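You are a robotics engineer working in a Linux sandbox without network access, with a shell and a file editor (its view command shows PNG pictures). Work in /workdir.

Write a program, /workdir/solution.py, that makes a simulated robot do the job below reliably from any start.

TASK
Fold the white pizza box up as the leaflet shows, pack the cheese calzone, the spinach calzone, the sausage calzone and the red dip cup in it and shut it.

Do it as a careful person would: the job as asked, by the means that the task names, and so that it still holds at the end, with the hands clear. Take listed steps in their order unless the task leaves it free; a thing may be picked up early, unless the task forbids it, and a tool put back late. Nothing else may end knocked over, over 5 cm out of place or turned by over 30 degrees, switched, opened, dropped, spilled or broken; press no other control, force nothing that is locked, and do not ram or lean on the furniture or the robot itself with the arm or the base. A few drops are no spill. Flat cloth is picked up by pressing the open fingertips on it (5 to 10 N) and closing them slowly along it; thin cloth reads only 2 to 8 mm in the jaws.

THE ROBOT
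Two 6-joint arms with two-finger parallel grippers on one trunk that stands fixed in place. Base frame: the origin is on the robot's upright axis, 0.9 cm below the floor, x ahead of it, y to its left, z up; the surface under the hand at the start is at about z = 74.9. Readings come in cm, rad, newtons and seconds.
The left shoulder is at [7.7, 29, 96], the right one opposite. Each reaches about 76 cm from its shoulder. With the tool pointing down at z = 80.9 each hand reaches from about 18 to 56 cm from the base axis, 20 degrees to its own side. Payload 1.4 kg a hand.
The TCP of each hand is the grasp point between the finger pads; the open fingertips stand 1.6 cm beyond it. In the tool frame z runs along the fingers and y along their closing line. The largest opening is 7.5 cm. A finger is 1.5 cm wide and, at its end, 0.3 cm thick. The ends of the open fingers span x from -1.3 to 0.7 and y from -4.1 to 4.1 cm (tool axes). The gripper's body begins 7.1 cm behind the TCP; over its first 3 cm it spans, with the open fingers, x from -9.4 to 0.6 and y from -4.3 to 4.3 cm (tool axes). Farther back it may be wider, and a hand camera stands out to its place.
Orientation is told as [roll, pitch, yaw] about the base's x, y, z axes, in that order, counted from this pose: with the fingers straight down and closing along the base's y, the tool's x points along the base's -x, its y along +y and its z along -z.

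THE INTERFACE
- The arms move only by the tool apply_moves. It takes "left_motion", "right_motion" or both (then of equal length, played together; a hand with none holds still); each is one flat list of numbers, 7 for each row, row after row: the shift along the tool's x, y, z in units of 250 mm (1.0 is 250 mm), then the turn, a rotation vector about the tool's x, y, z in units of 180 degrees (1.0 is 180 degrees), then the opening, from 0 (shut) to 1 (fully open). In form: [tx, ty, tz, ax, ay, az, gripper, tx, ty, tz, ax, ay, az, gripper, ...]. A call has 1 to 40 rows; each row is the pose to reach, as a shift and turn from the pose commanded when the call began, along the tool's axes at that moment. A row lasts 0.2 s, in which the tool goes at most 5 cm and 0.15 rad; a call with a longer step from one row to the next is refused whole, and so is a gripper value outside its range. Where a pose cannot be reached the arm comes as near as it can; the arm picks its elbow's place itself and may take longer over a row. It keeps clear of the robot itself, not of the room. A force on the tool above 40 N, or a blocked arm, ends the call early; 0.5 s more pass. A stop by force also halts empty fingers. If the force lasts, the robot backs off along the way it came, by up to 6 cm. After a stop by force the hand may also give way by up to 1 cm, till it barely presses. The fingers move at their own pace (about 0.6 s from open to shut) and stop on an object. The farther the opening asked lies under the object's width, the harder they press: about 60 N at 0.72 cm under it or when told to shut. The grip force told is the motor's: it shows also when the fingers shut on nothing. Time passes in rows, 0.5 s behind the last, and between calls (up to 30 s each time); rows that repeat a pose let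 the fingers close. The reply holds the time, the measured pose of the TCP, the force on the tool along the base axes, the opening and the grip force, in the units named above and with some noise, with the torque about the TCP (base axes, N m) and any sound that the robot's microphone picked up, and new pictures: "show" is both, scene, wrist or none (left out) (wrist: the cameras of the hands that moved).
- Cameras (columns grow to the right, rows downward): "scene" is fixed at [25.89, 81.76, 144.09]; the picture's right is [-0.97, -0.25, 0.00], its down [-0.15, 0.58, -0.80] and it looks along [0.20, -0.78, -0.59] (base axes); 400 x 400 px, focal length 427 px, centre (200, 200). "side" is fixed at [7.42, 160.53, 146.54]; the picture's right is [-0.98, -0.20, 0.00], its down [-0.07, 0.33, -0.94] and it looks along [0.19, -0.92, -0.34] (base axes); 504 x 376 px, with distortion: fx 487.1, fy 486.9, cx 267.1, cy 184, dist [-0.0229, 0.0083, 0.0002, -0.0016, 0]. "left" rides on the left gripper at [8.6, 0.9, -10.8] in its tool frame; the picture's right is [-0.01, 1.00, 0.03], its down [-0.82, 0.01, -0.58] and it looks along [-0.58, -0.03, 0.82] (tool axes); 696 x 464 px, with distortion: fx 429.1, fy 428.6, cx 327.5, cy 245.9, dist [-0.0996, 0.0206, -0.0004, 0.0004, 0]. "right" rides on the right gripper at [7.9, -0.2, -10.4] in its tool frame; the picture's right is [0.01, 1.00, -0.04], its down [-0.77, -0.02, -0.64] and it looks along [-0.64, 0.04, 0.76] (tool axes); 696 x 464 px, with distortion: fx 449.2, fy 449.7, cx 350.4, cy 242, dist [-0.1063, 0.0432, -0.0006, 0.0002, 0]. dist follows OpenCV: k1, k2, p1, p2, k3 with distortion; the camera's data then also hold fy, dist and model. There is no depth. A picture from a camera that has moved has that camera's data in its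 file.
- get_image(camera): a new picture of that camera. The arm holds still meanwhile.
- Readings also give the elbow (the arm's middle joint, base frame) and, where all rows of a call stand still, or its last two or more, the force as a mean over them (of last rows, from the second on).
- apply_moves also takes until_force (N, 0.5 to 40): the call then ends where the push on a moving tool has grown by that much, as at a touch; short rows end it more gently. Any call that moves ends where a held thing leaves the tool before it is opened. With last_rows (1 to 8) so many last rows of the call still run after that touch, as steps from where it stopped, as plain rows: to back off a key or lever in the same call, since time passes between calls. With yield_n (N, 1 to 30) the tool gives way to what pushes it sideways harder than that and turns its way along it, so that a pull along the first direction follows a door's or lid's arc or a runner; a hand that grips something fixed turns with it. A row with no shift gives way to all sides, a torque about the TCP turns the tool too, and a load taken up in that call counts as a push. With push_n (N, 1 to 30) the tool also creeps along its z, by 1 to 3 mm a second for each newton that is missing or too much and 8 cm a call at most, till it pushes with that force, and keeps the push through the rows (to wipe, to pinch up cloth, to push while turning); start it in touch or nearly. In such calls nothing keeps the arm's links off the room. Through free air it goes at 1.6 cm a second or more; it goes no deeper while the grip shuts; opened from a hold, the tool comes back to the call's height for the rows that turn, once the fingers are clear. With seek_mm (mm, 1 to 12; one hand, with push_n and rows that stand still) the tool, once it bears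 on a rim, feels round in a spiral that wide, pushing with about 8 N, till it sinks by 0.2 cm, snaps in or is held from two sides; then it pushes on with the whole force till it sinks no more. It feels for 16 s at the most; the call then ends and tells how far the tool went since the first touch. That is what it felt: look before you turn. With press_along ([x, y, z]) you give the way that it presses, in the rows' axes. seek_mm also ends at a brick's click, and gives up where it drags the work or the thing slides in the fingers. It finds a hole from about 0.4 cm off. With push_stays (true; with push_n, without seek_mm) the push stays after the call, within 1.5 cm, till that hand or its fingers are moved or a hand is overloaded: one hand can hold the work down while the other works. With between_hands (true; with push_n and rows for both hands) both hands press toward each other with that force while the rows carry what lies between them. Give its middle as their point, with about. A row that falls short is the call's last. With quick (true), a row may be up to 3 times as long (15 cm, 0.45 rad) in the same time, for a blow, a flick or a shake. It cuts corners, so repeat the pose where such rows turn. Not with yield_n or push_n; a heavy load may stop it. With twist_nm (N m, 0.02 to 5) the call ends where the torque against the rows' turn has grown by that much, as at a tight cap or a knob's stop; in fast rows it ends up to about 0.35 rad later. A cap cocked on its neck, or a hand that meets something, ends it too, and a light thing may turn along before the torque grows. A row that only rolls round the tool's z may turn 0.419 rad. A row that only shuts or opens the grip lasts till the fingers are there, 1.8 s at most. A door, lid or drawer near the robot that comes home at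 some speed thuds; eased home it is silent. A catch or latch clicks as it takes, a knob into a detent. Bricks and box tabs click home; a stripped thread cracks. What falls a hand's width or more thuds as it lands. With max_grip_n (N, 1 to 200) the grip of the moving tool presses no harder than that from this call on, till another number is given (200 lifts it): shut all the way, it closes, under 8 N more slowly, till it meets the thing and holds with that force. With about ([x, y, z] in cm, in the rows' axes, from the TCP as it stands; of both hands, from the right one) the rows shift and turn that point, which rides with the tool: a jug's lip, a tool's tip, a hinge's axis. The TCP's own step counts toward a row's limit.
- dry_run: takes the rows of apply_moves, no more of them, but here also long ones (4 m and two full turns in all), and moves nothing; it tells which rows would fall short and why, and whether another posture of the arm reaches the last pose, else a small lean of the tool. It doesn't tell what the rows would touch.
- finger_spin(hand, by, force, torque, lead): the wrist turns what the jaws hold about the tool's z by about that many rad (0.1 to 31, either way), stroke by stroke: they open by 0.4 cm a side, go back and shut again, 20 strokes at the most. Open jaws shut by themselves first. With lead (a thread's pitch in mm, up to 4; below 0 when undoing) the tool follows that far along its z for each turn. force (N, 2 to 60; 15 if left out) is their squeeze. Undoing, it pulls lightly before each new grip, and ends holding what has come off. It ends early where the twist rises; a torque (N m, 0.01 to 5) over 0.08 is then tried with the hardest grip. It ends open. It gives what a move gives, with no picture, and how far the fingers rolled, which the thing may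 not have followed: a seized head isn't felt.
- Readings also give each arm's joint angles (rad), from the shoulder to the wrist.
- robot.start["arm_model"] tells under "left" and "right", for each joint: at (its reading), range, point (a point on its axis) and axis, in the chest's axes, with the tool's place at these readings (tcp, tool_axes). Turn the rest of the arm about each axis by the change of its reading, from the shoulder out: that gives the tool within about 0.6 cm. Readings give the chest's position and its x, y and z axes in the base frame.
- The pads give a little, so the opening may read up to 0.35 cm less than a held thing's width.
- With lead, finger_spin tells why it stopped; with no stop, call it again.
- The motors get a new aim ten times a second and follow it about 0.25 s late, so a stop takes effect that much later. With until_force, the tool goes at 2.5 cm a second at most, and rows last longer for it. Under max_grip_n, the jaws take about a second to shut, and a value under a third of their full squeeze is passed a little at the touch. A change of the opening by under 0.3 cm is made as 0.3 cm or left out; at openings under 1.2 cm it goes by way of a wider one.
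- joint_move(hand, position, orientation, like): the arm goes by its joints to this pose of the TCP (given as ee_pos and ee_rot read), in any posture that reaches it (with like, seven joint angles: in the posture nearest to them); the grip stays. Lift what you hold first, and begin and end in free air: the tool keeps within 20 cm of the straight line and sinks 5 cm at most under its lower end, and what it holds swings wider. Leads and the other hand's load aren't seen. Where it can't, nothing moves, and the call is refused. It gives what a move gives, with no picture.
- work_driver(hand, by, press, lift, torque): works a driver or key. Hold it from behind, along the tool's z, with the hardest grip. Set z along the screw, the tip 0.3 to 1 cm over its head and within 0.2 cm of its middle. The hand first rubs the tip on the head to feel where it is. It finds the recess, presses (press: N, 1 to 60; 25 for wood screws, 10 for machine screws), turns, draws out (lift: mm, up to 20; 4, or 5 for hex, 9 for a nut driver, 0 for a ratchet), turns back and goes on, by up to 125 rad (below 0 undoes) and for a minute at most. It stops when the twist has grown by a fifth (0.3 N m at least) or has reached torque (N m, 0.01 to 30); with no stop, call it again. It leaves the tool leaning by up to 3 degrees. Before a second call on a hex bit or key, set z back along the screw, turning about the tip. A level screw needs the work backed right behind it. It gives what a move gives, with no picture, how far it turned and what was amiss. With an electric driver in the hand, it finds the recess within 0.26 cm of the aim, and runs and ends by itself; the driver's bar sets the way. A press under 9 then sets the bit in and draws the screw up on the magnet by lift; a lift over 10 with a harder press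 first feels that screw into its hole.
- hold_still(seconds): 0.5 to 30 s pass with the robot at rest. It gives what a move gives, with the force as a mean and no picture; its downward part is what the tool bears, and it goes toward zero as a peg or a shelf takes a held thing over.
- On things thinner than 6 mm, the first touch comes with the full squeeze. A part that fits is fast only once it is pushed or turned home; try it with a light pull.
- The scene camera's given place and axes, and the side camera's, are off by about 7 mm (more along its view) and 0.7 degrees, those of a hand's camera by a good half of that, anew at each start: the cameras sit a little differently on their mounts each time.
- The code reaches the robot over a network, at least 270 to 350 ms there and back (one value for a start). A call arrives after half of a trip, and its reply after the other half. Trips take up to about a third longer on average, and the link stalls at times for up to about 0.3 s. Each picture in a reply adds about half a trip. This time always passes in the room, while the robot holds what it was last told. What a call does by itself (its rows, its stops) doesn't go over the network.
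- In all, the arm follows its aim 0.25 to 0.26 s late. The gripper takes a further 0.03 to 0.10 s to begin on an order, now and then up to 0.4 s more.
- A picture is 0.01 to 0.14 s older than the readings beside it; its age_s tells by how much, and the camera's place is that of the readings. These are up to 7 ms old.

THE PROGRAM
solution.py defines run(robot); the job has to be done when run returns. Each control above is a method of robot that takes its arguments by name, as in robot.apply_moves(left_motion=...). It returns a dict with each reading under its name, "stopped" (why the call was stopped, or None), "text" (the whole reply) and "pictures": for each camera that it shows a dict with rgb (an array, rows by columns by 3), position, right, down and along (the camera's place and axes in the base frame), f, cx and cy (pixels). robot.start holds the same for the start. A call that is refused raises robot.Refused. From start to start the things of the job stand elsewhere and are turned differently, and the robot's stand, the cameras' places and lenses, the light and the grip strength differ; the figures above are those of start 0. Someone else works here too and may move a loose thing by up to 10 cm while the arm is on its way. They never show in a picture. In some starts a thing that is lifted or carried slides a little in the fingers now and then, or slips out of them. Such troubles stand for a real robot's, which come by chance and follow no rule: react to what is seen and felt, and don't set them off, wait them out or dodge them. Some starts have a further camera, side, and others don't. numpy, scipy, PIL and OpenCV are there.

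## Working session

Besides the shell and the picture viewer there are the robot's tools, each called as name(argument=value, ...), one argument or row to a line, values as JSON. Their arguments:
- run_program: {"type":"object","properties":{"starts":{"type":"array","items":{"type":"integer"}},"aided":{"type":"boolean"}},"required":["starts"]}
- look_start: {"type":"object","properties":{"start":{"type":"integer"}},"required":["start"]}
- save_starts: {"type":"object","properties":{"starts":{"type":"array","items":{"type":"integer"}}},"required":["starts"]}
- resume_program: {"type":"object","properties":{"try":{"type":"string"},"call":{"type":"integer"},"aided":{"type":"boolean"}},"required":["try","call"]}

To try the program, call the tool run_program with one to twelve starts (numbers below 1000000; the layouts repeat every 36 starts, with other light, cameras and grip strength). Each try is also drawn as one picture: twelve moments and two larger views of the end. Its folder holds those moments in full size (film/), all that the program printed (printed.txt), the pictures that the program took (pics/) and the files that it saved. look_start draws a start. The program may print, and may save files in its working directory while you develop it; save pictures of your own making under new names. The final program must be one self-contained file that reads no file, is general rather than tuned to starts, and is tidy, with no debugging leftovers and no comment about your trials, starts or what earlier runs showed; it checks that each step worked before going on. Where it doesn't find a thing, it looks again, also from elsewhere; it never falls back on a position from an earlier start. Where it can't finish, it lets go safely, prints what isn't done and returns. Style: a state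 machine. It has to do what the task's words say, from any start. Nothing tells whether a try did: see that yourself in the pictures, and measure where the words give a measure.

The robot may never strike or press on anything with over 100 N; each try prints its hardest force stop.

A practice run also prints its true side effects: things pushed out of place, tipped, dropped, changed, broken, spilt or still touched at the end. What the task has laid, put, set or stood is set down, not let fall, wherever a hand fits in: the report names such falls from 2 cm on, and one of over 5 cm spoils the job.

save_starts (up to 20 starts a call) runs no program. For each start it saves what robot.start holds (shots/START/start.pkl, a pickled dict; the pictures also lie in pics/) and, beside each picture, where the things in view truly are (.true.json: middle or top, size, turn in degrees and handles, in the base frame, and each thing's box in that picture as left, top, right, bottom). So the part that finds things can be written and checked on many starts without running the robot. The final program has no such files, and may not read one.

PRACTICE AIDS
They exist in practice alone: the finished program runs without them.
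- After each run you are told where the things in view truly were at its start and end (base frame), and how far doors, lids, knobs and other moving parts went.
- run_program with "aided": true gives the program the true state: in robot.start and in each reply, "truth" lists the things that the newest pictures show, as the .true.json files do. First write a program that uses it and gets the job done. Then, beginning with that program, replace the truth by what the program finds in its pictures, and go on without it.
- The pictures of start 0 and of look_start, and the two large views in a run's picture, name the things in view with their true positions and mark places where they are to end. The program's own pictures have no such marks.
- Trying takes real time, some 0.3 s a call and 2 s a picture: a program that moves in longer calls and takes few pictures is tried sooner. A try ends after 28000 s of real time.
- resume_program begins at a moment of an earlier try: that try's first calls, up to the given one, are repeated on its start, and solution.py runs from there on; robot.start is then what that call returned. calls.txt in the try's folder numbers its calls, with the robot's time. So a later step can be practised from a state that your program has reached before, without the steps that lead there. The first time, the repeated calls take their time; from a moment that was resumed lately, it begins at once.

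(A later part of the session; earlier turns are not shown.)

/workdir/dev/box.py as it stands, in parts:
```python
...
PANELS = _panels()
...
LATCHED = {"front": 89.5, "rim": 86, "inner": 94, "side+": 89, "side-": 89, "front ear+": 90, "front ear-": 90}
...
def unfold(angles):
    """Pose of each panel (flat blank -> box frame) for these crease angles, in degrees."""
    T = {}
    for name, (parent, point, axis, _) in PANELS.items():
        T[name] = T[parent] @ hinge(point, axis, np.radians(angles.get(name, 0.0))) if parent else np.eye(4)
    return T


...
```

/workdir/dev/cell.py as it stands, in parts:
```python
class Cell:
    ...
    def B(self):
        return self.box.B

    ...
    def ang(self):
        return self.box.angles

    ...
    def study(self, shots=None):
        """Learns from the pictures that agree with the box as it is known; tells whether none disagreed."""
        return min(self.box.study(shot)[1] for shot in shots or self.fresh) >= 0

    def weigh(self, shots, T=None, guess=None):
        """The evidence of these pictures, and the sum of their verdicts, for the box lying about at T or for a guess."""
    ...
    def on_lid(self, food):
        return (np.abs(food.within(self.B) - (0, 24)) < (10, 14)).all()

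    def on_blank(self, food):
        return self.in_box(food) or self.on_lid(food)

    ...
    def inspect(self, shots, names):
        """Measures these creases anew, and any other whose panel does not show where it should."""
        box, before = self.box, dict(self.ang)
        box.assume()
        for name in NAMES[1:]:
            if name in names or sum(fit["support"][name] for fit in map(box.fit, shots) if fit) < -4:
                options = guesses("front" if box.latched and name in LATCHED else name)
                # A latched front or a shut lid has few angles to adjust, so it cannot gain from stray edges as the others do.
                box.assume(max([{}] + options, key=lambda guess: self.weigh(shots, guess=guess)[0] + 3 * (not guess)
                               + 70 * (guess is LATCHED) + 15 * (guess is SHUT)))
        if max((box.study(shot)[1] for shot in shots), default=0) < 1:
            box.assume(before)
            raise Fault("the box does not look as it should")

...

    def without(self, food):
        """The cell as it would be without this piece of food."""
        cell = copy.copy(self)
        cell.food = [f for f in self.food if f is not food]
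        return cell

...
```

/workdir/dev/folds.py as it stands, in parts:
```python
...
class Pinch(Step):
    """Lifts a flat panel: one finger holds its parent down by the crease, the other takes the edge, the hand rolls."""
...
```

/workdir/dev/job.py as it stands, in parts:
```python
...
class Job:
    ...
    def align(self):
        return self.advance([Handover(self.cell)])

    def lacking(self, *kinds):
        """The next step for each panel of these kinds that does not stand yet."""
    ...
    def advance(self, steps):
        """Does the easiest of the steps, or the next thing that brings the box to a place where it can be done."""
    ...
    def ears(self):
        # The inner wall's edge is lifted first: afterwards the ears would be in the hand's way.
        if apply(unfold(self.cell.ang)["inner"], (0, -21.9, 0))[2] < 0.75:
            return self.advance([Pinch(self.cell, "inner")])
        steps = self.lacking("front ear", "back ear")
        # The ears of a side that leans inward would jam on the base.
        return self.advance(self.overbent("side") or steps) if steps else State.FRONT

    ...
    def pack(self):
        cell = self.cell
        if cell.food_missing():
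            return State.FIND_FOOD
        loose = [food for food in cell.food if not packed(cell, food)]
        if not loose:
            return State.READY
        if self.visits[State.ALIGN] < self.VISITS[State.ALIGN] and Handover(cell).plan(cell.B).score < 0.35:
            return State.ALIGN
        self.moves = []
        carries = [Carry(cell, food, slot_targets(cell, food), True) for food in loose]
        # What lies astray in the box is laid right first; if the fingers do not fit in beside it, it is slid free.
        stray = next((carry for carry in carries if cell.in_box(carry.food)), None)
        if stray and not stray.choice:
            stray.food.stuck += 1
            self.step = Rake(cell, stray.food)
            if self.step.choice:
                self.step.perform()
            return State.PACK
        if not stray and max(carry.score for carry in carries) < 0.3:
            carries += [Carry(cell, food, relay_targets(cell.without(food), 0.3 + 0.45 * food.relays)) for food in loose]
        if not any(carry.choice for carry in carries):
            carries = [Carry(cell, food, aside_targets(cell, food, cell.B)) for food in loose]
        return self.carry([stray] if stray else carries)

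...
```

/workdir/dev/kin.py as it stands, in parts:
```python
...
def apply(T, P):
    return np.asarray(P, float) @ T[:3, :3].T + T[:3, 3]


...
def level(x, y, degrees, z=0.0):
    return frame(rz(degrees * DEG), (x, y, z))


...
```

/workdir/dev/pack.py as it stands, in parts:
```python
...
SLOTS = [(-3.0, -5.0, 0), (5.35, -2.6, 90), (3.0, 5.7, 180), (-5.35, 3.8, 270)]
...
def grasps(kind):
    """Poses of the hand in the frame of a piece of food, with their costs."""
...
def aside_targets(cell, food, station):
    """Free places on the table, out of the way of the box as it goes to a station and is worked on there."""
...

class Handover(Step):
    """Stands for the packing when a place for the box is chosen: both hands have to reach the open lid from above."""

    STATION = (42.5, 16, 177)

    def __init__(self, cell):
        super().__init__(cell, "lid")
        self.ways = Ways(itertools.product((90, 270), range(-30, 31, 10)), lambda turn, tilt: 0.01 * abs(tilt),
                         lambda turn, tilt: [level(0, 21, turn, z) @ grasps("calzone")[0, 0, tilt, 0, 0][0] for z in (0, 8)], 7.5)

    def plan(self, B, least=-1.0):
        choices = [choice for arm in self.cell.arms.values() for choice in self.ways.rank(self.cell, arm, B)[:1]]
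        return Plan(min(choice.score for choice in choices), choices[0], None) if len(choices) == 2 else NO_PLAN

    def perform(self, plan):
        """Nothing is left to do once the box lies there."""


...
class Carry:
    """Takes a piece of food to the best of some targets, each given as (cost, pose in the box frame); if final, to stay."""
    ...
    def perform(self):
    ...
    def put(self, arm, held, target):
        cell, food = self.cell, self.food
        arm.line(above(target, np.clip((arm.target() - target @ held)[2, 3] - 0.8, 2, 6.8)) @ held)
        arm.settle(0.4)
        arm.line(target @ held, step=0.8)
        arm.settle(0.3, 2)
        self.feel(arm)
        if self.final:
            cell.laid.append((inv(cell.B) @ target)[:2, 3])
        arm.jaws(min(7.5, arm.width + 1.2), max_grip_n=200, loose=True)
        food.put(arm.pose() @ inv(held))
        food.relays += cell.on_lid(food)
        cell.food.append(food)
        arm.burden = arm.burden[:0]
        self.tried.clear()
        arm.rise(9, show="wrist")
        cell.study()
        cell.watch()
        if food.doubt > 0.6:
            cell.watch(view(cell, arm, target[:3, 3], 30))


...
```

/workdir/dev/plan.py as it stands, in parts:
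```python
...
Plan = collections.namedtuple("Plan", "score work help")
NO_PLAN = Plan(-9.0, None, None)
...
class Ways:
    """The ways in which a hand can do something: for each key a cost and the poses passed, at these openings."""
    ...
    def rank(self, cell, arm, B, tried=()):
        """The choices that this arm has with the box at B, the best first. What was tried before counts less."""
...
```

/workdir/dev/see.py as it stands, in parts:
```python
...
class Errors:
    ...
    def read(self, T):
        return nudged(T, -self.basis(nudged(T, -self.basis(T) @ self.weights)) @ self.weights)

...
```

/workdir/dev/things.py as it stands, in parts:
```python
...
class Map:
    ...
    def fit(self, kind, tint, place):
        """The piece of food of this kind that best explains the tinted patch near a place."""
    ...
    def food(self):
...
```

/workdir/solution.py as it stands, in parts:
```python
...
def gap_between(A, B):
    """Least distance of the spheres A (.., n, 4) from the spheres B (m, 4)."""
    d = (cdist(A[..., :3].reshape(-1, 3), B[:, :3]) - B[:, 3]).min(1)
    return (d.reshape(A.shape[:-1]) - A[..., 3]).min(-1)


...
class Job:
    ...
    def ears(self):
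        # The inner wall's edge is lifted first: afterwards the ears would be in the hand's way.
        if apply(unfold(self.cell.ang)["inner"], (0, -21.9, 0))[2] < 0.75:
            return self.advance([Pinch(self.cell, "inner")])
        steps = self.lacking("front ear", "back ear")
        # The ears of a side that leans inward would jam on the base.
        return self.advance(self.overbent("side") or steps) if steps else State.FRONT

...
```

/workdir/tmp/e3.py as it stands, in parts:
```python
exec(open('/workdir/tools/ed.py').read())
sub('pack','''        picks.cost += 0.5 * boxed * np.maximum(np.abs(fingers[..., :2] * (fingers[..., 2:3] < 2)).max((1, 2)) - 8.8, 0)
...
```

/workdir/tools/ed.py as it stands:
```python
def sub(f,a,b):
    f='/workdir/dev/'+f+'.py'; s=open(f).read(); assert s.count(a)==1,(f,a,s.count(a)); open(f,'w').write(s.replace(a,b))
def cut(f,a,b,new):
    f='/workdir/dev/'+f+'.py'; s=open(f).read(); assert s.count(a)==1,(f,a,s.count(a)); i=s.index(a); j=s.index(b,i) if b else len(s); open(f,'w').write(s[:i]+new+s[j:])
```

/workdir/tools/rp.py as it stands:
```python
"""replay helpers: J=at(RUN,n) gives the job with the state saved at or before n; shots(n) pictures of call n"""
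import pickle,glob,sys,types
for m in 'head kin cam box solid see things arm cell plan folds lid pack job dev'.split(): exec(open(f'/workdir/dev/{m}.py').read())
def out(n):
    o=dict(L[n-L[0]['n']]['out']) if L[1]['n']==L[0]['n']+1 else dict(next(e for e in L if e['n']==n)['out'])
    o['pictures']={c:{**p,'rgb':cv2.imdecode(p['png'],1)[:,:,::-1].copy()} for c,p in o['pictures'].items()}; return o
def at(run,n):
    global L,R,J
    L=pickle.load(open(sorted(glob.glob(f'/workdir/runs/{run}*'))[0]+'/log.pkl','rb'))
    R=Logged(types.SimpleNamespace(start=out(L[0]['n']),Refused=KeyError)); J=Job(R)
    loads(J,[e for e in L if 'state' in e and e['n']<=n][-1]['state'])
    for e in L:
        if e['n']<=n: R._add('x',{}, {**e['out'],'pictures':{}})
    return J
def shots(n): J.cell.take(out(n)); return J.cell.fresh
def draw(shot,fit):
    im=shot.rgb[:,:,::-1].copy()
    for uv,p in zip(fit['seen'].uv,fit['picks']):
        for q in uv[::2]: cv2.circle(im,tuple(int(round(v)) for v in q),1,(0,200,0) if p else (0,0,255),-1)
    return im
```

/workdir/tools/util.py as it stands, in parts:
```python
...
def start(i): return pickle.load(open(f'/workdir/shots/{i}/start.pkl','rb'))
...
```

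```bash
cd /workdir && export OMP_NUM_THREADS=1 && grep -n "clicks" dev/*.py | grep -v '^dev/x' | cut -c1-170; cat > tmp/e.py <<'E'
exec(open('/workdir/tools/ed.py').read())
cut('pack','class Handover(Step)','    def perform(self, plan):\n        """Nothing','''class Packing(Step):
    """Stands for the packing when a place for the box is chosen: a hand has to reach each slot, and both the open lid."""

    STATION = (42.5, 16, 177)

    def __init__(self, cell):
        super().__init__(cell, "lid")

        def ways(x, y, turn):
            return Ways(itertools.product((0, 180), range(-30, 31, 10)), lambda flip, tilt: 0.015 * abs(tilt),
                        lambda flip, tilt: [level(x, y, turn, z) @ grasps("calzone")[flip, 0, tilt, 0, 0][0] for z in (0, 8)],
                        6, PANELS, -1.2)

        self.needs = [(ways(*slot), list(cell.arms.values())) for slot in SLOTS]
        self.needs += [(ways(0, 21, 90), [arm]) for arm in cell.arms.values()]

    def plan(self, B, least=-1.0):
        cell = self.cell.without(*self.cell.food)
        firsts = [[choice for arm in arms for choice in ways.rank(cell, arm, B)[:1]] for ways, arms in self.needs]
        return Plan(min(max(c.score for c in first) for first in firsts), firsts[0][0], None) if all(firsts) else NO_PLAN

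''')
sub('cell','''    def without(self, food):
        """The cell as it would be without this piece of food."""
        cell = copy.copy(self)
        cell.food = [f for f in self.food if f is not food]''','''    def without(self, *pieces):
        """The cell as it would be without these pieces of food."""
        cell = copy.copy(self)
        cell.food = [f for f in self.food if f not in pieces]''')
E
python3 tmp/e.py; sed -i 's/Handover(/Packing(/' dev/job.py; cat > tmp/t1.py <<'E'
exec(open('/workdir/tools/rp.py').read())
J=at('106_start462',436); c=J.cell
h=Packing(c)
for yaw in (185,177,169):
  for y in (7,10,12,15,18,21,24,28): print(yaw,y,*[f'{h.plan(level(x,y,yaw,c.B[2,3])).score:5.2f}' for x in (34,36,38,40,42,44,46,48,50,52)])
J=at('106_start459',290); c=J.cell
S=[]
for n in range(291,304): S+=[s for s in shots(n) if s.camera!='scene']
print([s.camera for s in S])
for g in ({},LATCHED): print(c.weigh(S,guess=g))
for s in S: c.box.study(s)
print([{k:round(v) for k,v in c.box.fit(s)['support'].items() if k in LATCHED} for s in S])
cv2.imwrite('tmp/v.png',np.hstack([draw(s,c.box.fit(s)) for s in S]))
E
python3 tmp/t1.py
```

```text
dev/cell.py:8:        self.food, self.edges, self.clicks, self.lid_lifted = [], [], 0, False
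dev/cell.py:35:        self.clicks += str(reply.get("heard")).count("click")
dev/folds.py:308:        cell.clicks = 0
dev/folds.py:363:            if self.cell.clicks >= 2:
dev/job.py:217:            return State.FLAPS if cell.clicks >= 2 or len(cell.tried["Latch", "front"]) > 1 else self.advance([Latch(cell)])
185 7  0.55  0.55  0.55  0.18 -9.00 -9.00 -9.00 -9.00 -9.00 -9.00
185 10  0.70  0.70  0.55  0.55  0.38 -0.15 -9.00 -9.00 -9.00 -9.00
185 12  0.70  0.70  0.70  0.55  0.55  0.29 -0.27 -9.00 -9.00 -9.00
185 15  0.85  0.85  0.70  0.70  0.55  0.55  0.33 -0.26 -9.00 -9.00
185 18  0.87  0.85  0.85  0.70  0.70  0.57  0.55  0.27 -9.00 -9.00
185 21  1.00  0.99  0.85  0.85  0.84  0.70  0.56  0.55  0.13 -9.00
185 24  1.00  0.94  0.85  0.85  0.70  0.70  0.55  0.22  0.15 -0.11
185 28  0.85  0.85  0.70  0.70  0.55  0.55  0.09 -0.10 -0.16 -9.00
177 7  0.70  0.55  0.55  0.55  0.11 -9.00 -9.00 -9.00 -9.00 -9.00
177 10  0.70  0.70  0.70  0.55  0.55  0.31 -0.23 -9.00 -9.00 -9.00
177 12  0.85  0.77  0.70  0.70  0.55  0.55  0.20 -9.00 -9.00 -9.00
177 15  0.85  0.85  0.85  0.70  0.70  0.55  0.55  0.24 -9.00 -9.00
177 18  0.85  0.99  0.85  0.85  0.85  0.70  0.64  0.55  0.18 -9.00
177 21  0.85  1.00  1.00  0.94  0.85  0.85  0.70  0.64  0.52 -9.00
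177 24  0.85  1.00  0.96  0.85  0.85  0.79  0.70  0.61  0.55 -9.00
177 28  0.85  0.85  0.85  0.78  0.70  0.70  0.55  0.55  0.14 -9.00
169 7  0.70  0.70  0.57  0.55  0.55  0.09 -9.00 -9.00 -9.00 -9.00
169 10  0.85  0.85  0.70  0.70  0.55  0.55  0.27 -0.27 -9.00 -9.00
169 12  0.85  0.85  0.85  0.70  0.70  0.55  0.55  0.16 -9.00 -9.00
169 15  0.85  0.98  0.85  0.85  0.85  0.70  0.69  0.55 -0.07 -9.00
169 18  0.85  1.00  1.00  0.99  0.85  0.85  0.72  0.70  0.19 -9.00
169 21  0.85  1.00  1.00  1.00  1.00  0.89  0.85  0.85  0.42 -9.00
169 24  0.85  1.00  1.00  0.96  0.85  0.85  0.85  0.70  0.58 -9.00
169 28  0.85  0.85  0.85  0.85  0.85  0.70  0.70  0.59  0.55 -9.00
['left', 'right']
[404.18139148   2.        ]
[353.0119938   2.       ]
[{'front': 0, 'rim': 0, 'inner': 20, 'side+': 26, 'front ear+': 25, 'side-': 20, 'front ear-': 0}, {'front': 10, 'rim': 0, 'inner': 14, 'side+': 14, 'front ear+': 0, 'side-': 33, 'front ear-': 24}]
```

View /workdir/tmp/v.png

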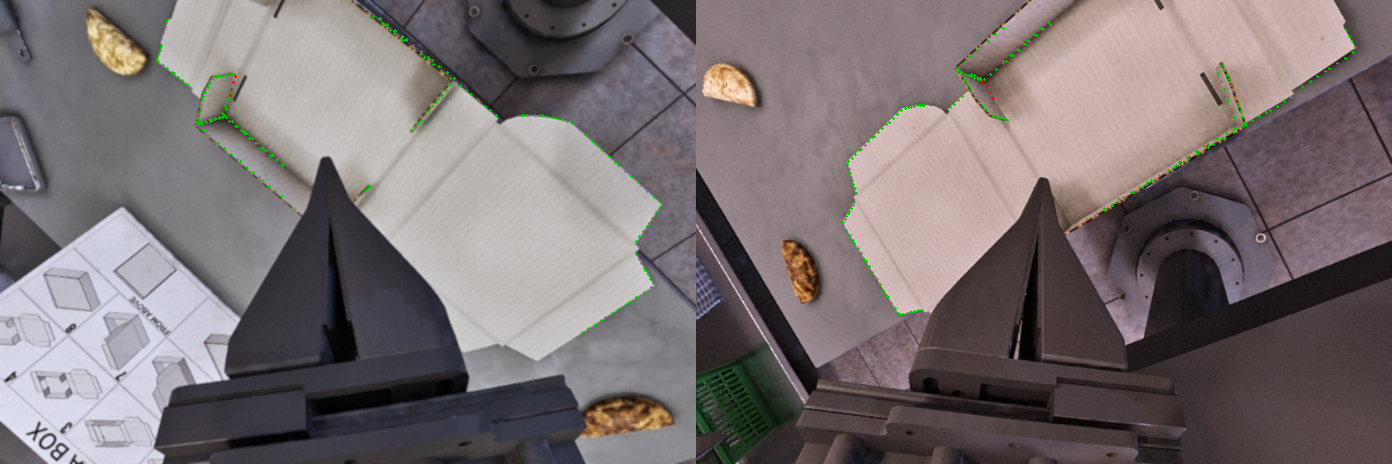

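```bash
cd /workdir && export OMP_NUM_THREADS=1 && cat > tmp/e.py <<'E'
exec(open('/workdir/tools/ed.py').read())
sub('cell','+ 70 * (guess is LATCHED)','+ (70 if self.clicks else 15) * (guess is LATCHED)')
cut('job','''        # The inner wall's edge is lifted first''','''        steps = self.lacking("front ear", "back ear")''','''        # The inner wall's edge is lifted first: afterwards the ears would be in the hand's way.
        begun = any(angle > 45 for name, angle in self.cell.ang.items() if "ear" in name)
        if not begun and apply(unfold(self.cell.ang)["inner"], (0, -21.9, 0))[2] < 0.75:
            return self.advance([Pinch(self.cell, "inner")])
''')
sub('pack','food.relays += cell.on_lid(food)','food.relays = (food.relays + 1) * cell.on_blank(food)')
sub('job','.score < 0.35:','.score < 0.4:')
E
python3 tmp/e.py && ./mk x8 && (python3 tools/mock.py 27 30 & python3 tools/mock.py 33 35; wait) 2>&1 | tail; for s in 451 455 458 463 464; do echo == $s; grep -E 'FAULT|MISS|MISREAD|disagr|slow' runs/106_start$s/notes.txt | cut -c1-150; done;  for s in 443 447 448 449 452; do echo == $s; grep -E 'FAULT|MISS|MISREAD|disagr|slow' runs/105_start$s/notes.txt | cut -c1-150; done
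```

```text
27 [626] END CHECK faults 0 cpu 28 MB 531 moves 7 carries 6
33 [647] END CHECK faults 0 cpu 45 MB 353 moves 9 carries 6
30 [641] END CHECK faults 0 cpu 37 MB 611 moves 7 carries 7
35 [603] END CHECK faults 0 cpu 27 MB 382 moves 5 carries 6
== 451
[33]   disagrees right -12
[33]   MISREAD s+=4(20)
[37]   disagrees left -8
[38] FAULT SIDES the box has moved
[718]   MISREAD flap=88(70) be+=93(104) be-=88(99)
[718]   slow 28
[722]   MISREAD flap=88(70) be+=93(105) be-=90(99)
== 455
[383]   slow 26
[518] FAULT PACK the calzone is not between the fingers
[674]   MISREAD flap=87(67)
[678]   MISREAD back=88(96) lid=93(83) flap=87(67) be-=90(99)
== 458
[168] FAULT EARS left arm: the arm would meet the robot's body
[611] FAULT PACK right arm: stopped in row 11 (right hand): the held thing left the tool; the commanded pose is now the measure
[656] FAULT PACK left arm: stopped in row 11 (left hand): the held thing left the tool; the commanded pose is now the measured 
[757]   MISREAD flap=88(66) be+=90(102) be-=90(99)
[757]   slow 37
[761]   MISREAD flap=88(66) be+=90(102) be-=90(99)
== 463
[708] FAULT PACK right arm: stopped in row 28 (right hand): the held thing left the tool; the commanded pose is now the measure
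[731] FAULT PACK right arm: stopped in row 8 (right hand): the held thing left the tool; the commanded pose is now the measured
[794]   MISREAD flap=71(80)
[806]   MISREAD flap=72(80)
[875]   MISREAD flap=88(70) be+=90(100)
[879]   MISREAD flap=88(68) be+=90(100) be-=90(98)
== 464
[462] FAULT PACK right arm: the arm can't take that pose from this posture
[670]   MISREAD flap=87(67) be-=91(99)
[674]   MISREAD flap=87(69) be+=90(102) be-=90(99)
== 443
[566] FAULT PACK right arm: stopped in row 5 (right hand): the held thing left the tool; the commanded pose is now the measured
[705]   MISREAD flap=87(72) be+=90(99)
[709]   MISREAD flap=87(62) be+=90(99)
== 447
[115] FAULT EARS left arm: stopped in row 5 (left hand): the held thing left the tool; the commanded pose is now the measured o
[666]   MISREAD flap=88(67) be-=90(99)
[670]   MISREAD flap=88(67) be-=90(99)
== 448
[239] FAULT EARS left arm: the arm would meet the robot's body
[519] FAULT PACK left arm: stopped in row 11 (left hand): the held thing left the tool; the commanded pose is now the measured 
[613]   MISREAD w-=93(85)
[666]   MISREAD flap=88(75) be+=89(98) w-=93(84) be-=89(98)
[670]   MISREAD flap=88(75) be+=89(-37) w-=93(84) be-=89(98)
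== 449
[30] FAULT SIDES left arm: stopped in row 11 (left hand): the force on the tool passed its limit at 40 N (the readings are from
[185] FAULT EARS left arm: stopped in row 6 (left hand): the held thing left the tool; the commanded pose is now the measured o
[544] FAULT PACK left arm: stopped in row 5 (left hand): the held thing left the tool; the commanded pose is now the measured o
[712]   MISREAD flap=88(64) be+=90(100) be-=90(101)
[716]   MISREAD flap=88(63) be+=90(100) be-=90(101)
== 452
[159]   MISREAD be-=-1(-10)
[452] FAULT FLAPS right arm: the arm would meet the other arm
[649]   MISREAD flap=86(71)
[649]   slow 27
[653]   MISREAD flap=86(72) be+=93(-48)
```

```bash
cd /workdir && ./mk final && wc solution.py && awk 'length>130{print FILENAME":"FNR": "length}' solution.py | head -20; awk '{l[int(length/5)*5]++} END{for(k=100;k<150;k+=5) printf "%d:%d ",k,l[k]}' solution.py; echo; python3 -m pyflakes solution.py 2>&1 | head; grep -nE 'print\(|open\(|truth|pickle|start [0-9]|run [0-9]' solution.py; sed -n 1,20p solution.py; python3 - <<'E'
import ast,re,collections
s=open('/workdir/solution.py').read(); t=ast.parse(s); w=collections.Counter(re.findall(r'\w+',s))
names={n.name for n in ast.walk(t) if isinstance(n,(ast.FunctionDef,ast.ClassDef))}|{n.id for n in ast.walk(t) if isinstance(n,ast.Name) and isinstance(n.ctx,ast.Store)}|{n.attr for n in ast.walk(t) if isinstance(n,ast.Attribute) and isinstance(n.ctx,ast.Store)}
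print([n for n in names if w[n]<2])
E
grep -E '^\s*#' solution.py | sed 's/^ *//' | cut -c1-135
```

```text
  2968  18772 142465 solution.py
solution.py:1905: 131
solution.py:2035: 135
solution.py:2040: 144
solution.py:2511: 133
solution.py:2635: 138
100:82 105:61 110:62 115:49 120:42 125:19 130:2 135:2 140:1 145:0 
python3.13: No module named pyflakes
2961:            print(f"The hands could not be drawn clear: {fault}")
2963:        print(f"Not done: {left}. Last trouble: {self.trouble}.")
"""Folds a pizza box from its flat blank, packs three calzones and a dip cup into it and shuts it.

Lengths are in cm and forces in N; creases and leans are in degrees, all other angles in rad. Poses are 4 x 4 matrices.
The box frame lies in the middle of the box's base, with y toward the lid. The state machine is at the end of the file.
"""
import collections
import contextlib
import copy
import enum
import functools
import itertools
import re

import cv2
import numpy as np
from scipy.optimize import least_squares
from scipy.spatial.distance import cdist
from scipy.spatial.transform import Rotation as Rot


['align', 'survey', 'flaps', 'ready', 'recover', 'find_food', 'give_up']
# Among an arm's spheres: all but the fingertips, and a thinned set that still marks its whole outline.
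# A cut edge that faces the camera shows its flutes as a brown band, this many pixels off the face's edge.
# In a glare, a mere crease looks brown too.
# A crease between two faces in sight shows at any angle, so it is no evidence for one.
# For each kind: points that span its coloured part, and the mix of log colours that is 1 on it and 0 on the table.
# What it costs a plan that this piece has to be taken out of the way.
# How often a close look missed it though it had not moved.
# How often it lay in the box so that the fingers could not take it.
# How often it has been set down on the lid to be taken up anew.
# A near edge that does not show clearly lies under the robot's trunk.
# The first clear line is the table's; those beyond it belong to the floor and the furniture next to it.
# How far (cm) the fingertips stay behind their reading for each newton that they push with.
# The motors take up their friction over several rows, or the force read jumps.
# The places in the box frame at which food has been packed.
# Until the leaflet has been seen, the hands keep out of all the room where it may stand.
# A latched front or a shut lid has few angles to adjust, so it cannot gain from stray edges as the others do.
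# Where the weight of the blank acts, in the box frame.
# A box that has yet to be moved there may stop a little short.
# The angle at which each panel is gripped, and the largest at which it may stay.
# The fingers close while they press lightly, as they would chatter under the full push.
# Where the box slides, it takes the fingers along that hold it down.
# The push grows while the panel lags, and drops at once when it comes free.
# The crease's torque (N cm) for each degree by which it is strained.
# A low panel does not give way, so the touch tells where its crease is.
# The crease sets while it is held.
# A mere nudge is too light to slide the box.
# A lid that has been bent before would come down ahead of the back wall, so it is first pushed at its crease.
# The fingers rub down the upright lid as they push it, which keeps the box from tipping.
# The creases set while the lid is held down.
# If the flap's edge rests on the wall or on the fingertips, these go lower and farther in, and at last back.
# Places in the box (x, y, turn). At each, the inner finger comes down beside the end of the one before it.
# A grasp that is not square to a calzone holds less well, which counts for more after a slip.
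# The walls merely guide a finger that brushes them, but the back ears would be bent outward.
# No cost rules out the last free place in the box.
# The hand keeps a height best when it comes to it from above.
# A stroke is made with the tips trailing; the flatter the fingers lie, the more they may rest on the food.
# How far each panel is bent so that it springs back to about upright, and the least angle that will do.
# The flap is left leaning outward: it holds the lid shut by pressing on the front wall.
# The inner wall's edge is lifted first: afterwards the ears would be in the hand's way.
# The ears of a side that leans inward would jam on the base.
# The ears of a side that has sagged stand too high for the inner wall to get over them.
# What lies astray in the box is laid right first; if the fingers do not fit in beside it, it is slid free.
```

```bash
cd /workdir && awk 'length>130{print FILENAME":"FNR": "$0}' dev/{head,kin,cam,box,solid,see,things,arm,cell,plan,folds,lid,pack,job}.py; grep -n -B3 -A3 "set down on the lid" dev/things.py; cat > tmp/t1.py <<'E'
import tracemalloc,time,resource
exec(open('/workdir/tools/rp.py').read())
def m(name,f):
    tracemalloc.start(); t=time.process_time(); r=f(); print(name,'peak MB',tracemalloc.get_traced_memory()[1]>>20,'s',round(time.process_time()-t,1)); tracemalloc.stop(); return r
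J=at('106_start459',69); c=J.cell
for f in c.food:
    t=m('aside t',lambda:aside_targets(c,f,c.B))
    m('aside',lambda:Carry(c,f,t))
E
python3 tmp/t1.py
```

```text
dev/folds.py:140:                        lambda a: self.across(a) * np.interp(a - start, (0, 50), (1.5, 3)) - out * np.interp(a, (35, 70), (6.5, 0)))
dev/folds.py:270:             return ([above(self.carried(key, a, out)[0], z) for a, out, z in ((self.start, 1.5, 5), (self.start, 1.5, 0), (120, 0, 0))]
dev/folds.py:275:         self.ways.resting(lambda fore, flip, u: apply(self.C, (12.5, u, 0)), lambda inland: 0.2 * (inland < 1.5) + 0.3 * (np.abs(inland) < 1.5))
dev/pack.py:152:             put = next((put for put in puts.rank(cell, arm, cell.B) if ears.gap(moved(put.poses[1], hand_spheres(6.5))) > 0.4), None)
dev/pack.py:276:         ways = keys and Ways(keys, lambda turn, length, behind, *_: costs[turn, length] + 0.25 * abs(room - behind), poses, 0, margin=0.3)
105-        self.alarms = 0
106-        # How often it lay in the box so that the fingers could not take it.
107-        self.stuck = 0
108:        # How often it has been set down on the lid to be taken up anew.
109-        self.relays = 0
110-
111-    def off(self, other):
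aside t peak MB 151 s 1.1
aside peak MB 66 s 0.8
aside t peak MB 141 s 1.0
aside peak MB 66 s 0.4
aside t peak MB 118 s 0.5
aside peak MB 40 s 0.1
aside t peak MB 358 s 2.3
aside peak MB 52 s 0.9
```

```bash
cd /workdir && export OMP_NUM_THREADS=1 && sed -n 268,275p dev/folds.py && cat > tmp/e.py <<'E'
exec(open('/workdir/tools/ed.py').read())
sub('solid','''    d = (cdist(A[..., :3].reshape(-1, 3), B[:, :3]) - B[:, 3]).min(1)
''','''    P = A[..., :3].reshape(-1, 3)
    d = np.concatenate([(cdist(part, B[:, :3]) - B[:, 3]).min(1) for part in np.array_split(P, len(P) // 4000 + 1)])
''')
sub('folds','''(0, 50), (1.5, 3)) - out * np.interp(a, (35, 70), (6.5, 0)))''','''(0, 50), (1.5, 3))
                       - out * np.interp(a, (35, 70), (6.5, 0)))''')
sub('folds','''out)[0], z) for a, out, z in ((self.start, 1.5, 5)''','''out)[0], z)
                     for a, out, z in ((self.start, 1.5, 5)''')
sub('folds','''(12.5, u, 0)), lambda inland''','''(12.5, u, 0)),
                          lambda inland''')
sub('pack','''puts.rank(cell, arm, cell.B) if ears.gap''','''puts.rank(cell, arm, cell.B)
                        if ears.gap''')
sub('pack','''abs(room - behind), poses, 0, margin=0.3)''','''abs(room - behind),
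                             poses, 0, margin=0.3)''')
sub('things','How often it has been set down on the lid to be taken up anew.','How often in a row it has been set down on the blank to be taken up anew.')
E
python3 tmp/e.py && ./mk x8 && (python3 tools/mock.py 27 34 & python3 tools/mock.py 0 1; wait) 2>&1 | tail; ./mk final; cp -r dev old/dev_107; cp solution.py old/final_107.py; md5sum solution.py
```

```text
        def poses(*key):
            return ([above(self.carried(key, a, out)[0], z) for a, out, z in ((self.start, 1.5, 5), (self.start, 1.5, 0), (120, 0, 0))]
                    + [self.rolled(key, a)[0] for a in (180, 268)] + [self.heeled(key, 31)])

        self.ways = Ways([(fore * s, s, u * s) for fore in range(-30, 11, 10) for s in (1, -1) for u in (3.5, 5)],
                         lambda fore, flip, u: 0.005 * abs(fore) + 0.02 * abs(u), poses, (0, 0, 0, 5, 5, 2), PANELS)
        self.ways.resting(lambda fore, flip, u: apply(self.C, (12.5, u, 0)), lambda inland: 0.2 * (inland < 1.5) + 0.3 * (np.abs(inland) < 1.5))
27 [626] END CHECK faults 0 cpu 27 MB 201 moves 7 carries 6
0 [639] END CHECK faults 0 cpu 35 MB 194 moves 7 carries 7
1 [584] END CHECK faults 0 cpu 25 MB 229 moves 3 carries 5
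34 [598] END CHECK faults 0 cpu 44 MB 212 moves 5 carries 5
903c01b5c0a47cb93d01f1a5b0fc528d  solution.py
```

```bash
cd /workdir && md5sum solution.py old/final_107.py && grep -c "development only" solution.py; ls runs | tail -3
```

```text
903c01b5c0a47cb93d01f1a5b0fc528d  solution.py
903c01b5c0a47cb93d01f1a5b0fc528d  old/final_107.py
0
106_start462
106_start463
106_start464
```

run_program(
  starts=[465,466,467,468,469,470,471,472,473,474,475,476],
  aided=false,
)

```text
start 465: the program ran to its end; ended at 2433 s after 711 calls; force stops 0; side effects: calzone cheese was dropped, not set down; cheese calzone was let fall 6 cm into its place; picture: runs/107_start465/film.png
truly, at the start (base frame, cm): white pizza box middle [42.6, 5.1, 73.7], turned 162.0 degrees; cheese calzone middle [72.1, 27.6, 74.5], turned -65.0 degrees; white pizza box inside top [42.5, 5.0, 73.8], turned 162.0 degrees; spinach calzone middle [57.3, 49.6, 74.5], turned 163.0 degrees; sausage calzone middle [21.4, -38.3, 74.5], turned 55.0 degrees; red dip cup middle [39.3, -42.6, 74.8], turned 166.0 degrees; white pizza box back wall middle [38.5, -7.6, 73.7], turned to -0.0 degrees (shut 90.0, open 0.0); white pizza box right back ear middle [26.3, -3.6, 73.7], turned to 0.0 degrees (shut 90.0, open 0.0); white pizza box lid middle [34.6, -19.7, 73.7], turned to 0.0 degrees (shut 90.0, open 0.0); white pizza box right lid wing middle [23.2, -16.5, 73.7], turned to 0.0 degrees (shut 90.0, open 0.0); white pizza box left back ear middle [50.7, -11.4, 73.7], turned to 0.0 degrees (shut 90.0, open 0.0); white pizza box left lid wing middle [45.7, -23.7, 73.7], turned to 0.0 degrees (shut 90.0, open 0.0); white pizza box right side middle [30.4, 9.0, 73.7], turned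 to 0.0 degrees (shut 90.0, open 0.0); white pizza box lid flap middle [30.8, -31.5, 73.7], turned to 0.0 degrees (shut 90.0, open 0.0); white pizza box left side middle [54.8, 1.2, 73.7], turned to 0.0 degrees (shut 90.0, open 0.0); white pizza box right front ear middle [34.4, 21.7, 73.7], turned to -0.0 degrees (shut 90.0, open 0.0)
truly, at the end (base frame, cm): white pizza box middle [42.3, 14.8, 73.7], turned 179.0 degrees; cheese calzone middle [54.0, 16.6, 75.9], turned -83.0 degrees; white pizza box inside top [42.3, 14.6, 73.8], turned 179.0 degrees; spinach calzone middle [37.2, 17.9, 74.8], turned 85.0 degrees; sausage calzone middle [21.4, -38.3, 74.5], turned 55.0 degrees; red dip cup middle [36.7, 9.0, 75.1], turned -104.0 degrees; filling hopper middle [16.6, -57.0, 76.8], turned 85.0 degrees; white pizza box right front ear middle [35.2, 25.2, 76.4], turned to 89.6 degrees (shut 90.0, open 0.0); white pizza box wall top middle [42.4, 25.1, 79.0], turned to 82.3 degrees (shut 90.0, open 0.0); white pizza box front wall middle [42.4, 25.5, 76.3], turned to 89.5 degrees (shut 90.0, open 0.0); white pizza box inner wall middle [42.4, 24.7, 76.5], turned to 96.9 degrees (shut 90.0, open 0.0); yellow finger guard middle [22.4, -68.4, 76.7], turned 66.0 degrees; yellow finger guard middle [26.1, -70.1, 76.7], turned 66.0 degrees; white pizza box lid flap middle [41.8, -22.1, 75.8], turned to 73.5 degrees (shut 90.0, open 0.0); slotted block middle [24.3, -69.2, 74.4], turned 66.0 degrees; white pizza box left front ear middle [49.7, 25.0, 76.4], turned to 89.6 degrees (shut 90.0, open 0.0)
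truly, parts that move: white pizza box back wall turns from 90 (shut) to 0 (open) degrees: -0 at the start, -0.3 to 2 on the way, 0 at the end; white pizza box right back ear turns from 90 (shut) to 0 (open) degrees: 0 at the start, -11 to 172 on the way, 90.1 at the end; white pizza box lid turns from 90 (shut) to 0 (open) degrees: 0 at the start, 0 to 0.2 on the way, -0 at the end; white pizza box right lid wing turns from 90 (shut) to 0 (open) degrees: 0 at the start, 0 to 165.7 on the way, 94.8 at the end; white pizza box left back ear turns from 90 (shut) to 0 (open) degrees: 0 at the start, -15.1 to 167.1 on the way, 87.8 at the end; white pizza box left lid wing turns from 90 (shut) to 0 (open) degrees: 0 at the start, 0 to 161.2 on the way, 92 at the end; white pizza box right side turns from 90 (shut) to 0 (open) degrees: 0 at the start, 0 to 146.4 on the way, 88.8 at the end; white pizza box lid flap turns from 90 (shut) to 0 (open) degrees: 0 at the start, 0 to 128.6 on the way, 73.5 at the end
Not done: pack the food, look the packed box over, shut the lid, check the shut box. Last trouble: left arm: stopped in row 9 (left hand): the held thing left the tool; the commanded pose is now the measured one.

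start 466: the program ran to its end; ended at 1980 s after 652 calls; force stops 0; side effects: none; picture: runs/107_start466/film.png
truly, at the start (base frame, cm): white pizza box middle [39.4, 1.6, 74.2], turned 135.0 degrees; cheese calzone middle [51.9, -46.7, 75.1], turned -125.0 degrees; white pizza box inside top [39.2, 1.5, 74.4], turned 135.0 degrees; spinach calzone middle [63.8, 32.5, 75.1], turned 82.0 degrees; sausage calzone middle [34.7, 33.8, 75.1], turned 112.0 degrees; red dip cup middle [32.5, -42.9, 75.4], turned 46.0 degrees; white pizza box left back ear middle [39.0, -16.9, 74.2], turned to 0.0 degrees (shut 90.0, open 0.0); white pizza box right front ear middle [39.7, 20.0, 74.2], turned to 0.0 degrees (shut 90.0, open 0.0); white pizza box right side middle [30.3, 10.6, 74.2], turned to 0.0 degrees (shut 90.0, open 0.0); white pizza box left lid wing middle [29.0, -25.5, 74.2], turned to 0.0 degrees (shut 90.0, open 0.0); white pizza box back wall middle [29.9, -7.8, 74.2], turned to -0.0 degrees (shut 90.0, open 0.0); white pizza box front wall middle [48.8, 11.0, 74.2], turned to -0.0 degrees (shut 90.0, open 0.0); white pizza box lid middle [20.9, -16.9, 74.2], turned to 0.0 degrees (shut 90.0, open 0.0); white pizza box wall top middle [50.9, 13.1, 74.2], turned to -0.0 degrees (shut 90.0, open 0.0); white pizza box left side middle [48.4, -7.5, 74.2], turned to 0.0 degrees (shut 90.0, open 0.0); white pizza box inner wall middle [53.0, 15.2, 74.2], turned to -0.0 degrees (shut 90.0, open 0.0)
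truly, at the end (base frame, cm): white pizza box middle [42.5, 15.5, 74.2], turned 178.0 degrees; cheese calzone middle [47.7, 11.2, 75.4], turned -92.0 degrees; white pizza box inside top [42.5, 15.4, 74.4], turned 178.0 degrees; spinach calzone middle [37.3, 18.6, 75.4], turned -91.0 degrees; sausage calzone middle [45.0, 20.4, 75.4], turned 178.0 degrees; red dip cup middle [37.1, 9.7, 75.7], turned 76.0 degrees; white pizza box right front ear middle [35.6, 26.1, 76.9], turned to 89.6 degrees (shut 90.0, open 0.0); white pizza box wall top middle [42.8, 25.9, 79.6], turned to 80.2 degrees (shut 90.0, open 0.0); white pizza box front wall middle [42.8, 26.2, 76.9], turned to 89.6 degrees (shut 90.0, open 0.0); white pizza box lid flap middle [42.8, 25.0, 77.5], turned to 88.1 degrees (shut 90.0, open 0.0); white pizza box inner wall middle [42.8, 25.5, 77.0], turned to 98.9 degrees (shut 90.0, open 0.0); white pizza box right lid wing middle [32.8, 15.5, 77.5], turned to 89.4 degrees (shut 90.0, open 0.0); white pizza box right side middle [32.3, 15.8, 76.9], turned to 89.5 degrees (shut 90.0, open 0.0); white pizza box left front ear middle [50.1, 25.6, 76.9], turned to 89.6 degrees (shut 90.0, open 0.0); white pizza box lid middle [42.5, 14.8, 79.6], turned to 91.6 degrees (shut 90.0, open 0.0); filling hopper middle [43.6, -73.5, 77.3], turned 96.0 degrees
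truly, parts that move: white pizza box left back ear turns from 90 (shut) to 0 (open) degrees: 0 at the start, -15.8 to 172 on the way, 90.9 at the end; white pizza box right front ear turns from 90 (shut) to 0 (open) degrees: 0 at the start, -19.6 to 164.3 on the way, 89.6 at the end; white pizza box right side turns from 90 (shut) to 0 (open) degrees: 0 at the start, 0 to 143.4 on the way, 89.5 at the end; white pizza box left lid wing turns from 90 (shut) to 0 (open) degrees: 0 at the start, 0 to 168.8 on the way, 97 at the end; white pizza box back wall turns from 90 (shut) to 0 (open) degrees: -0 at the start, -0.1 to 90.5 on the way, 87.7 at the end; white pizza box front wall turns from 90 (shut) to 0 (open) degrees: -0 at the start, -13.1 to 91.7 on the way, 89.6 at the end; white pizza box lid turns from 90 (shut) to 0 (open) degrees: 0 at the start, -3.6 to 92.7 on the way, 91.6 at the end; white pizza box wall top turns from 90 (shut) to 0 (open) degrees: -0 at the start, -0 to 80.7 on the way, 80.2 at the end

start 467: the program ran to its end; ended at 2160 s after 677 calls; force stops 1, the hardest at 40 N; side effects: none; picture: runs/107_start467/film.png
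truly, at the start (base frame, cm): white pizza box middle [51.0, 15.6, 74.6], turned 176.0 degrees; cheese calzone middle [45.9, 46.6, 75.4], turned 45.0 degrees; white pizza box inside top [51.0, 15.4, 74.7], turned 176.0 degrees; spinach calzone middle [70.9, 42.2, 75.4], turned 133.0 degrees; sausage calzone middle [42.7, -33.0, 75.4], turned -145.0 degrees; red dip cup middle [52.8, -47.5, 75.7], turned 81.0 degrees; white pizza box right front ear middle [39.2, 29.7, 74.6], turned to -0.0 degrees (shut 90.0, open 0.0); white pizza box right lid wing middle [37.4, -10.0, 74.6], turned to 0.0 degrees (shut 90.0, open 0.0); white pizza box right side middle [38.2, 16.5, 74.6], turned to 0.0 degrees (shut 90.0, open 0.0); white pizza box right back ear middle [37.3, 3.3, 74.6], turned to 0.0 degrees (shut 90.0, open 0.0); white pizza box front wall middle [51.9, 28.9, 74.6], turned to -0.0 degrees (shut 90.0, open 0.0); white pizza box wall top middle [52.1, 31.9, 74.6], turned to -0.0 degrees (shut 90.0, open 0.0); white pizza box lid middle [49.2, -10.5, 74.6], turned to 0.0 degrees (shut 90.0, open 0.0); white pizza box inner wall middle [52.3, 34.8, 74.6], turned to 0.0 degrees (shut 90.0, open 0.0); white pizza box back wall middle [50.1, 2.3, 74.6], turned to -0.0 degrees (shut 90.0, open 0.0); white pizza box lid flap middle [48.4, -22.8, 74.6], turned to 0.0 degrees (shut 90.0, open 0.0)
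truly, at the end (base frame, cm): white pizza box middle [42.7, 3.8, 74.6], turned 176.0 degrees; cheese calzone middle [39.3, -1.8, 75.7], turned -1.0 degrees; white pizza box inside top [42.7, 3.6, 74.7], turned 176.0 degrees; spinach calzone middle [47.5, -0.2, 75.7], turned 87.0 degrees; sausage calzone middle [37.8, 7.0, 75.7], turned -91.0 degrees; red dip cup middle [47.9, 8.0, 76.0], turned -164.0 degrees; white pizza box right front ear middle [36.1, 14.6, 77.2], turned to 89.6 degrees (shut 90.0, open 0.0); white pizza box wall top middle [43.4, 14.1, 79.9], turned to 81.3 degrees (shut 90.0, open 0.0); white pizza box front wall middle [43.4, 14.4, 77.2], turned to 89.5 degrees (shut 90.0, open 0.0); white pizza box inner wall middle [43.3, 13.7, 77.4], turned to 97.9 degrees (shut 90.0, open 0.0); white pizza box lid flap middle [43.3, 13.3, 77.0], turned to 86.6 degrees (shut 90.0, open 0.0); white pizza box left front ear middle [50.6, 13.6, 77.2], turned to 89.6 degrees (shut 90.0, open 0.0); white pizza box right back ear middle [34.8, -6.1, 77.2], turned to 89.5 degrees (shut 90.0, open 0.0); white pizza box right side middle [32.5, 4.4, 77.2], turned to 89.5 degrees (shut 90.0, open 0.0); white pizza box right lid wing middle [33.0, 4.1, 77.4], turned to 89.8 degrees (shut 90.0, open 0.0)
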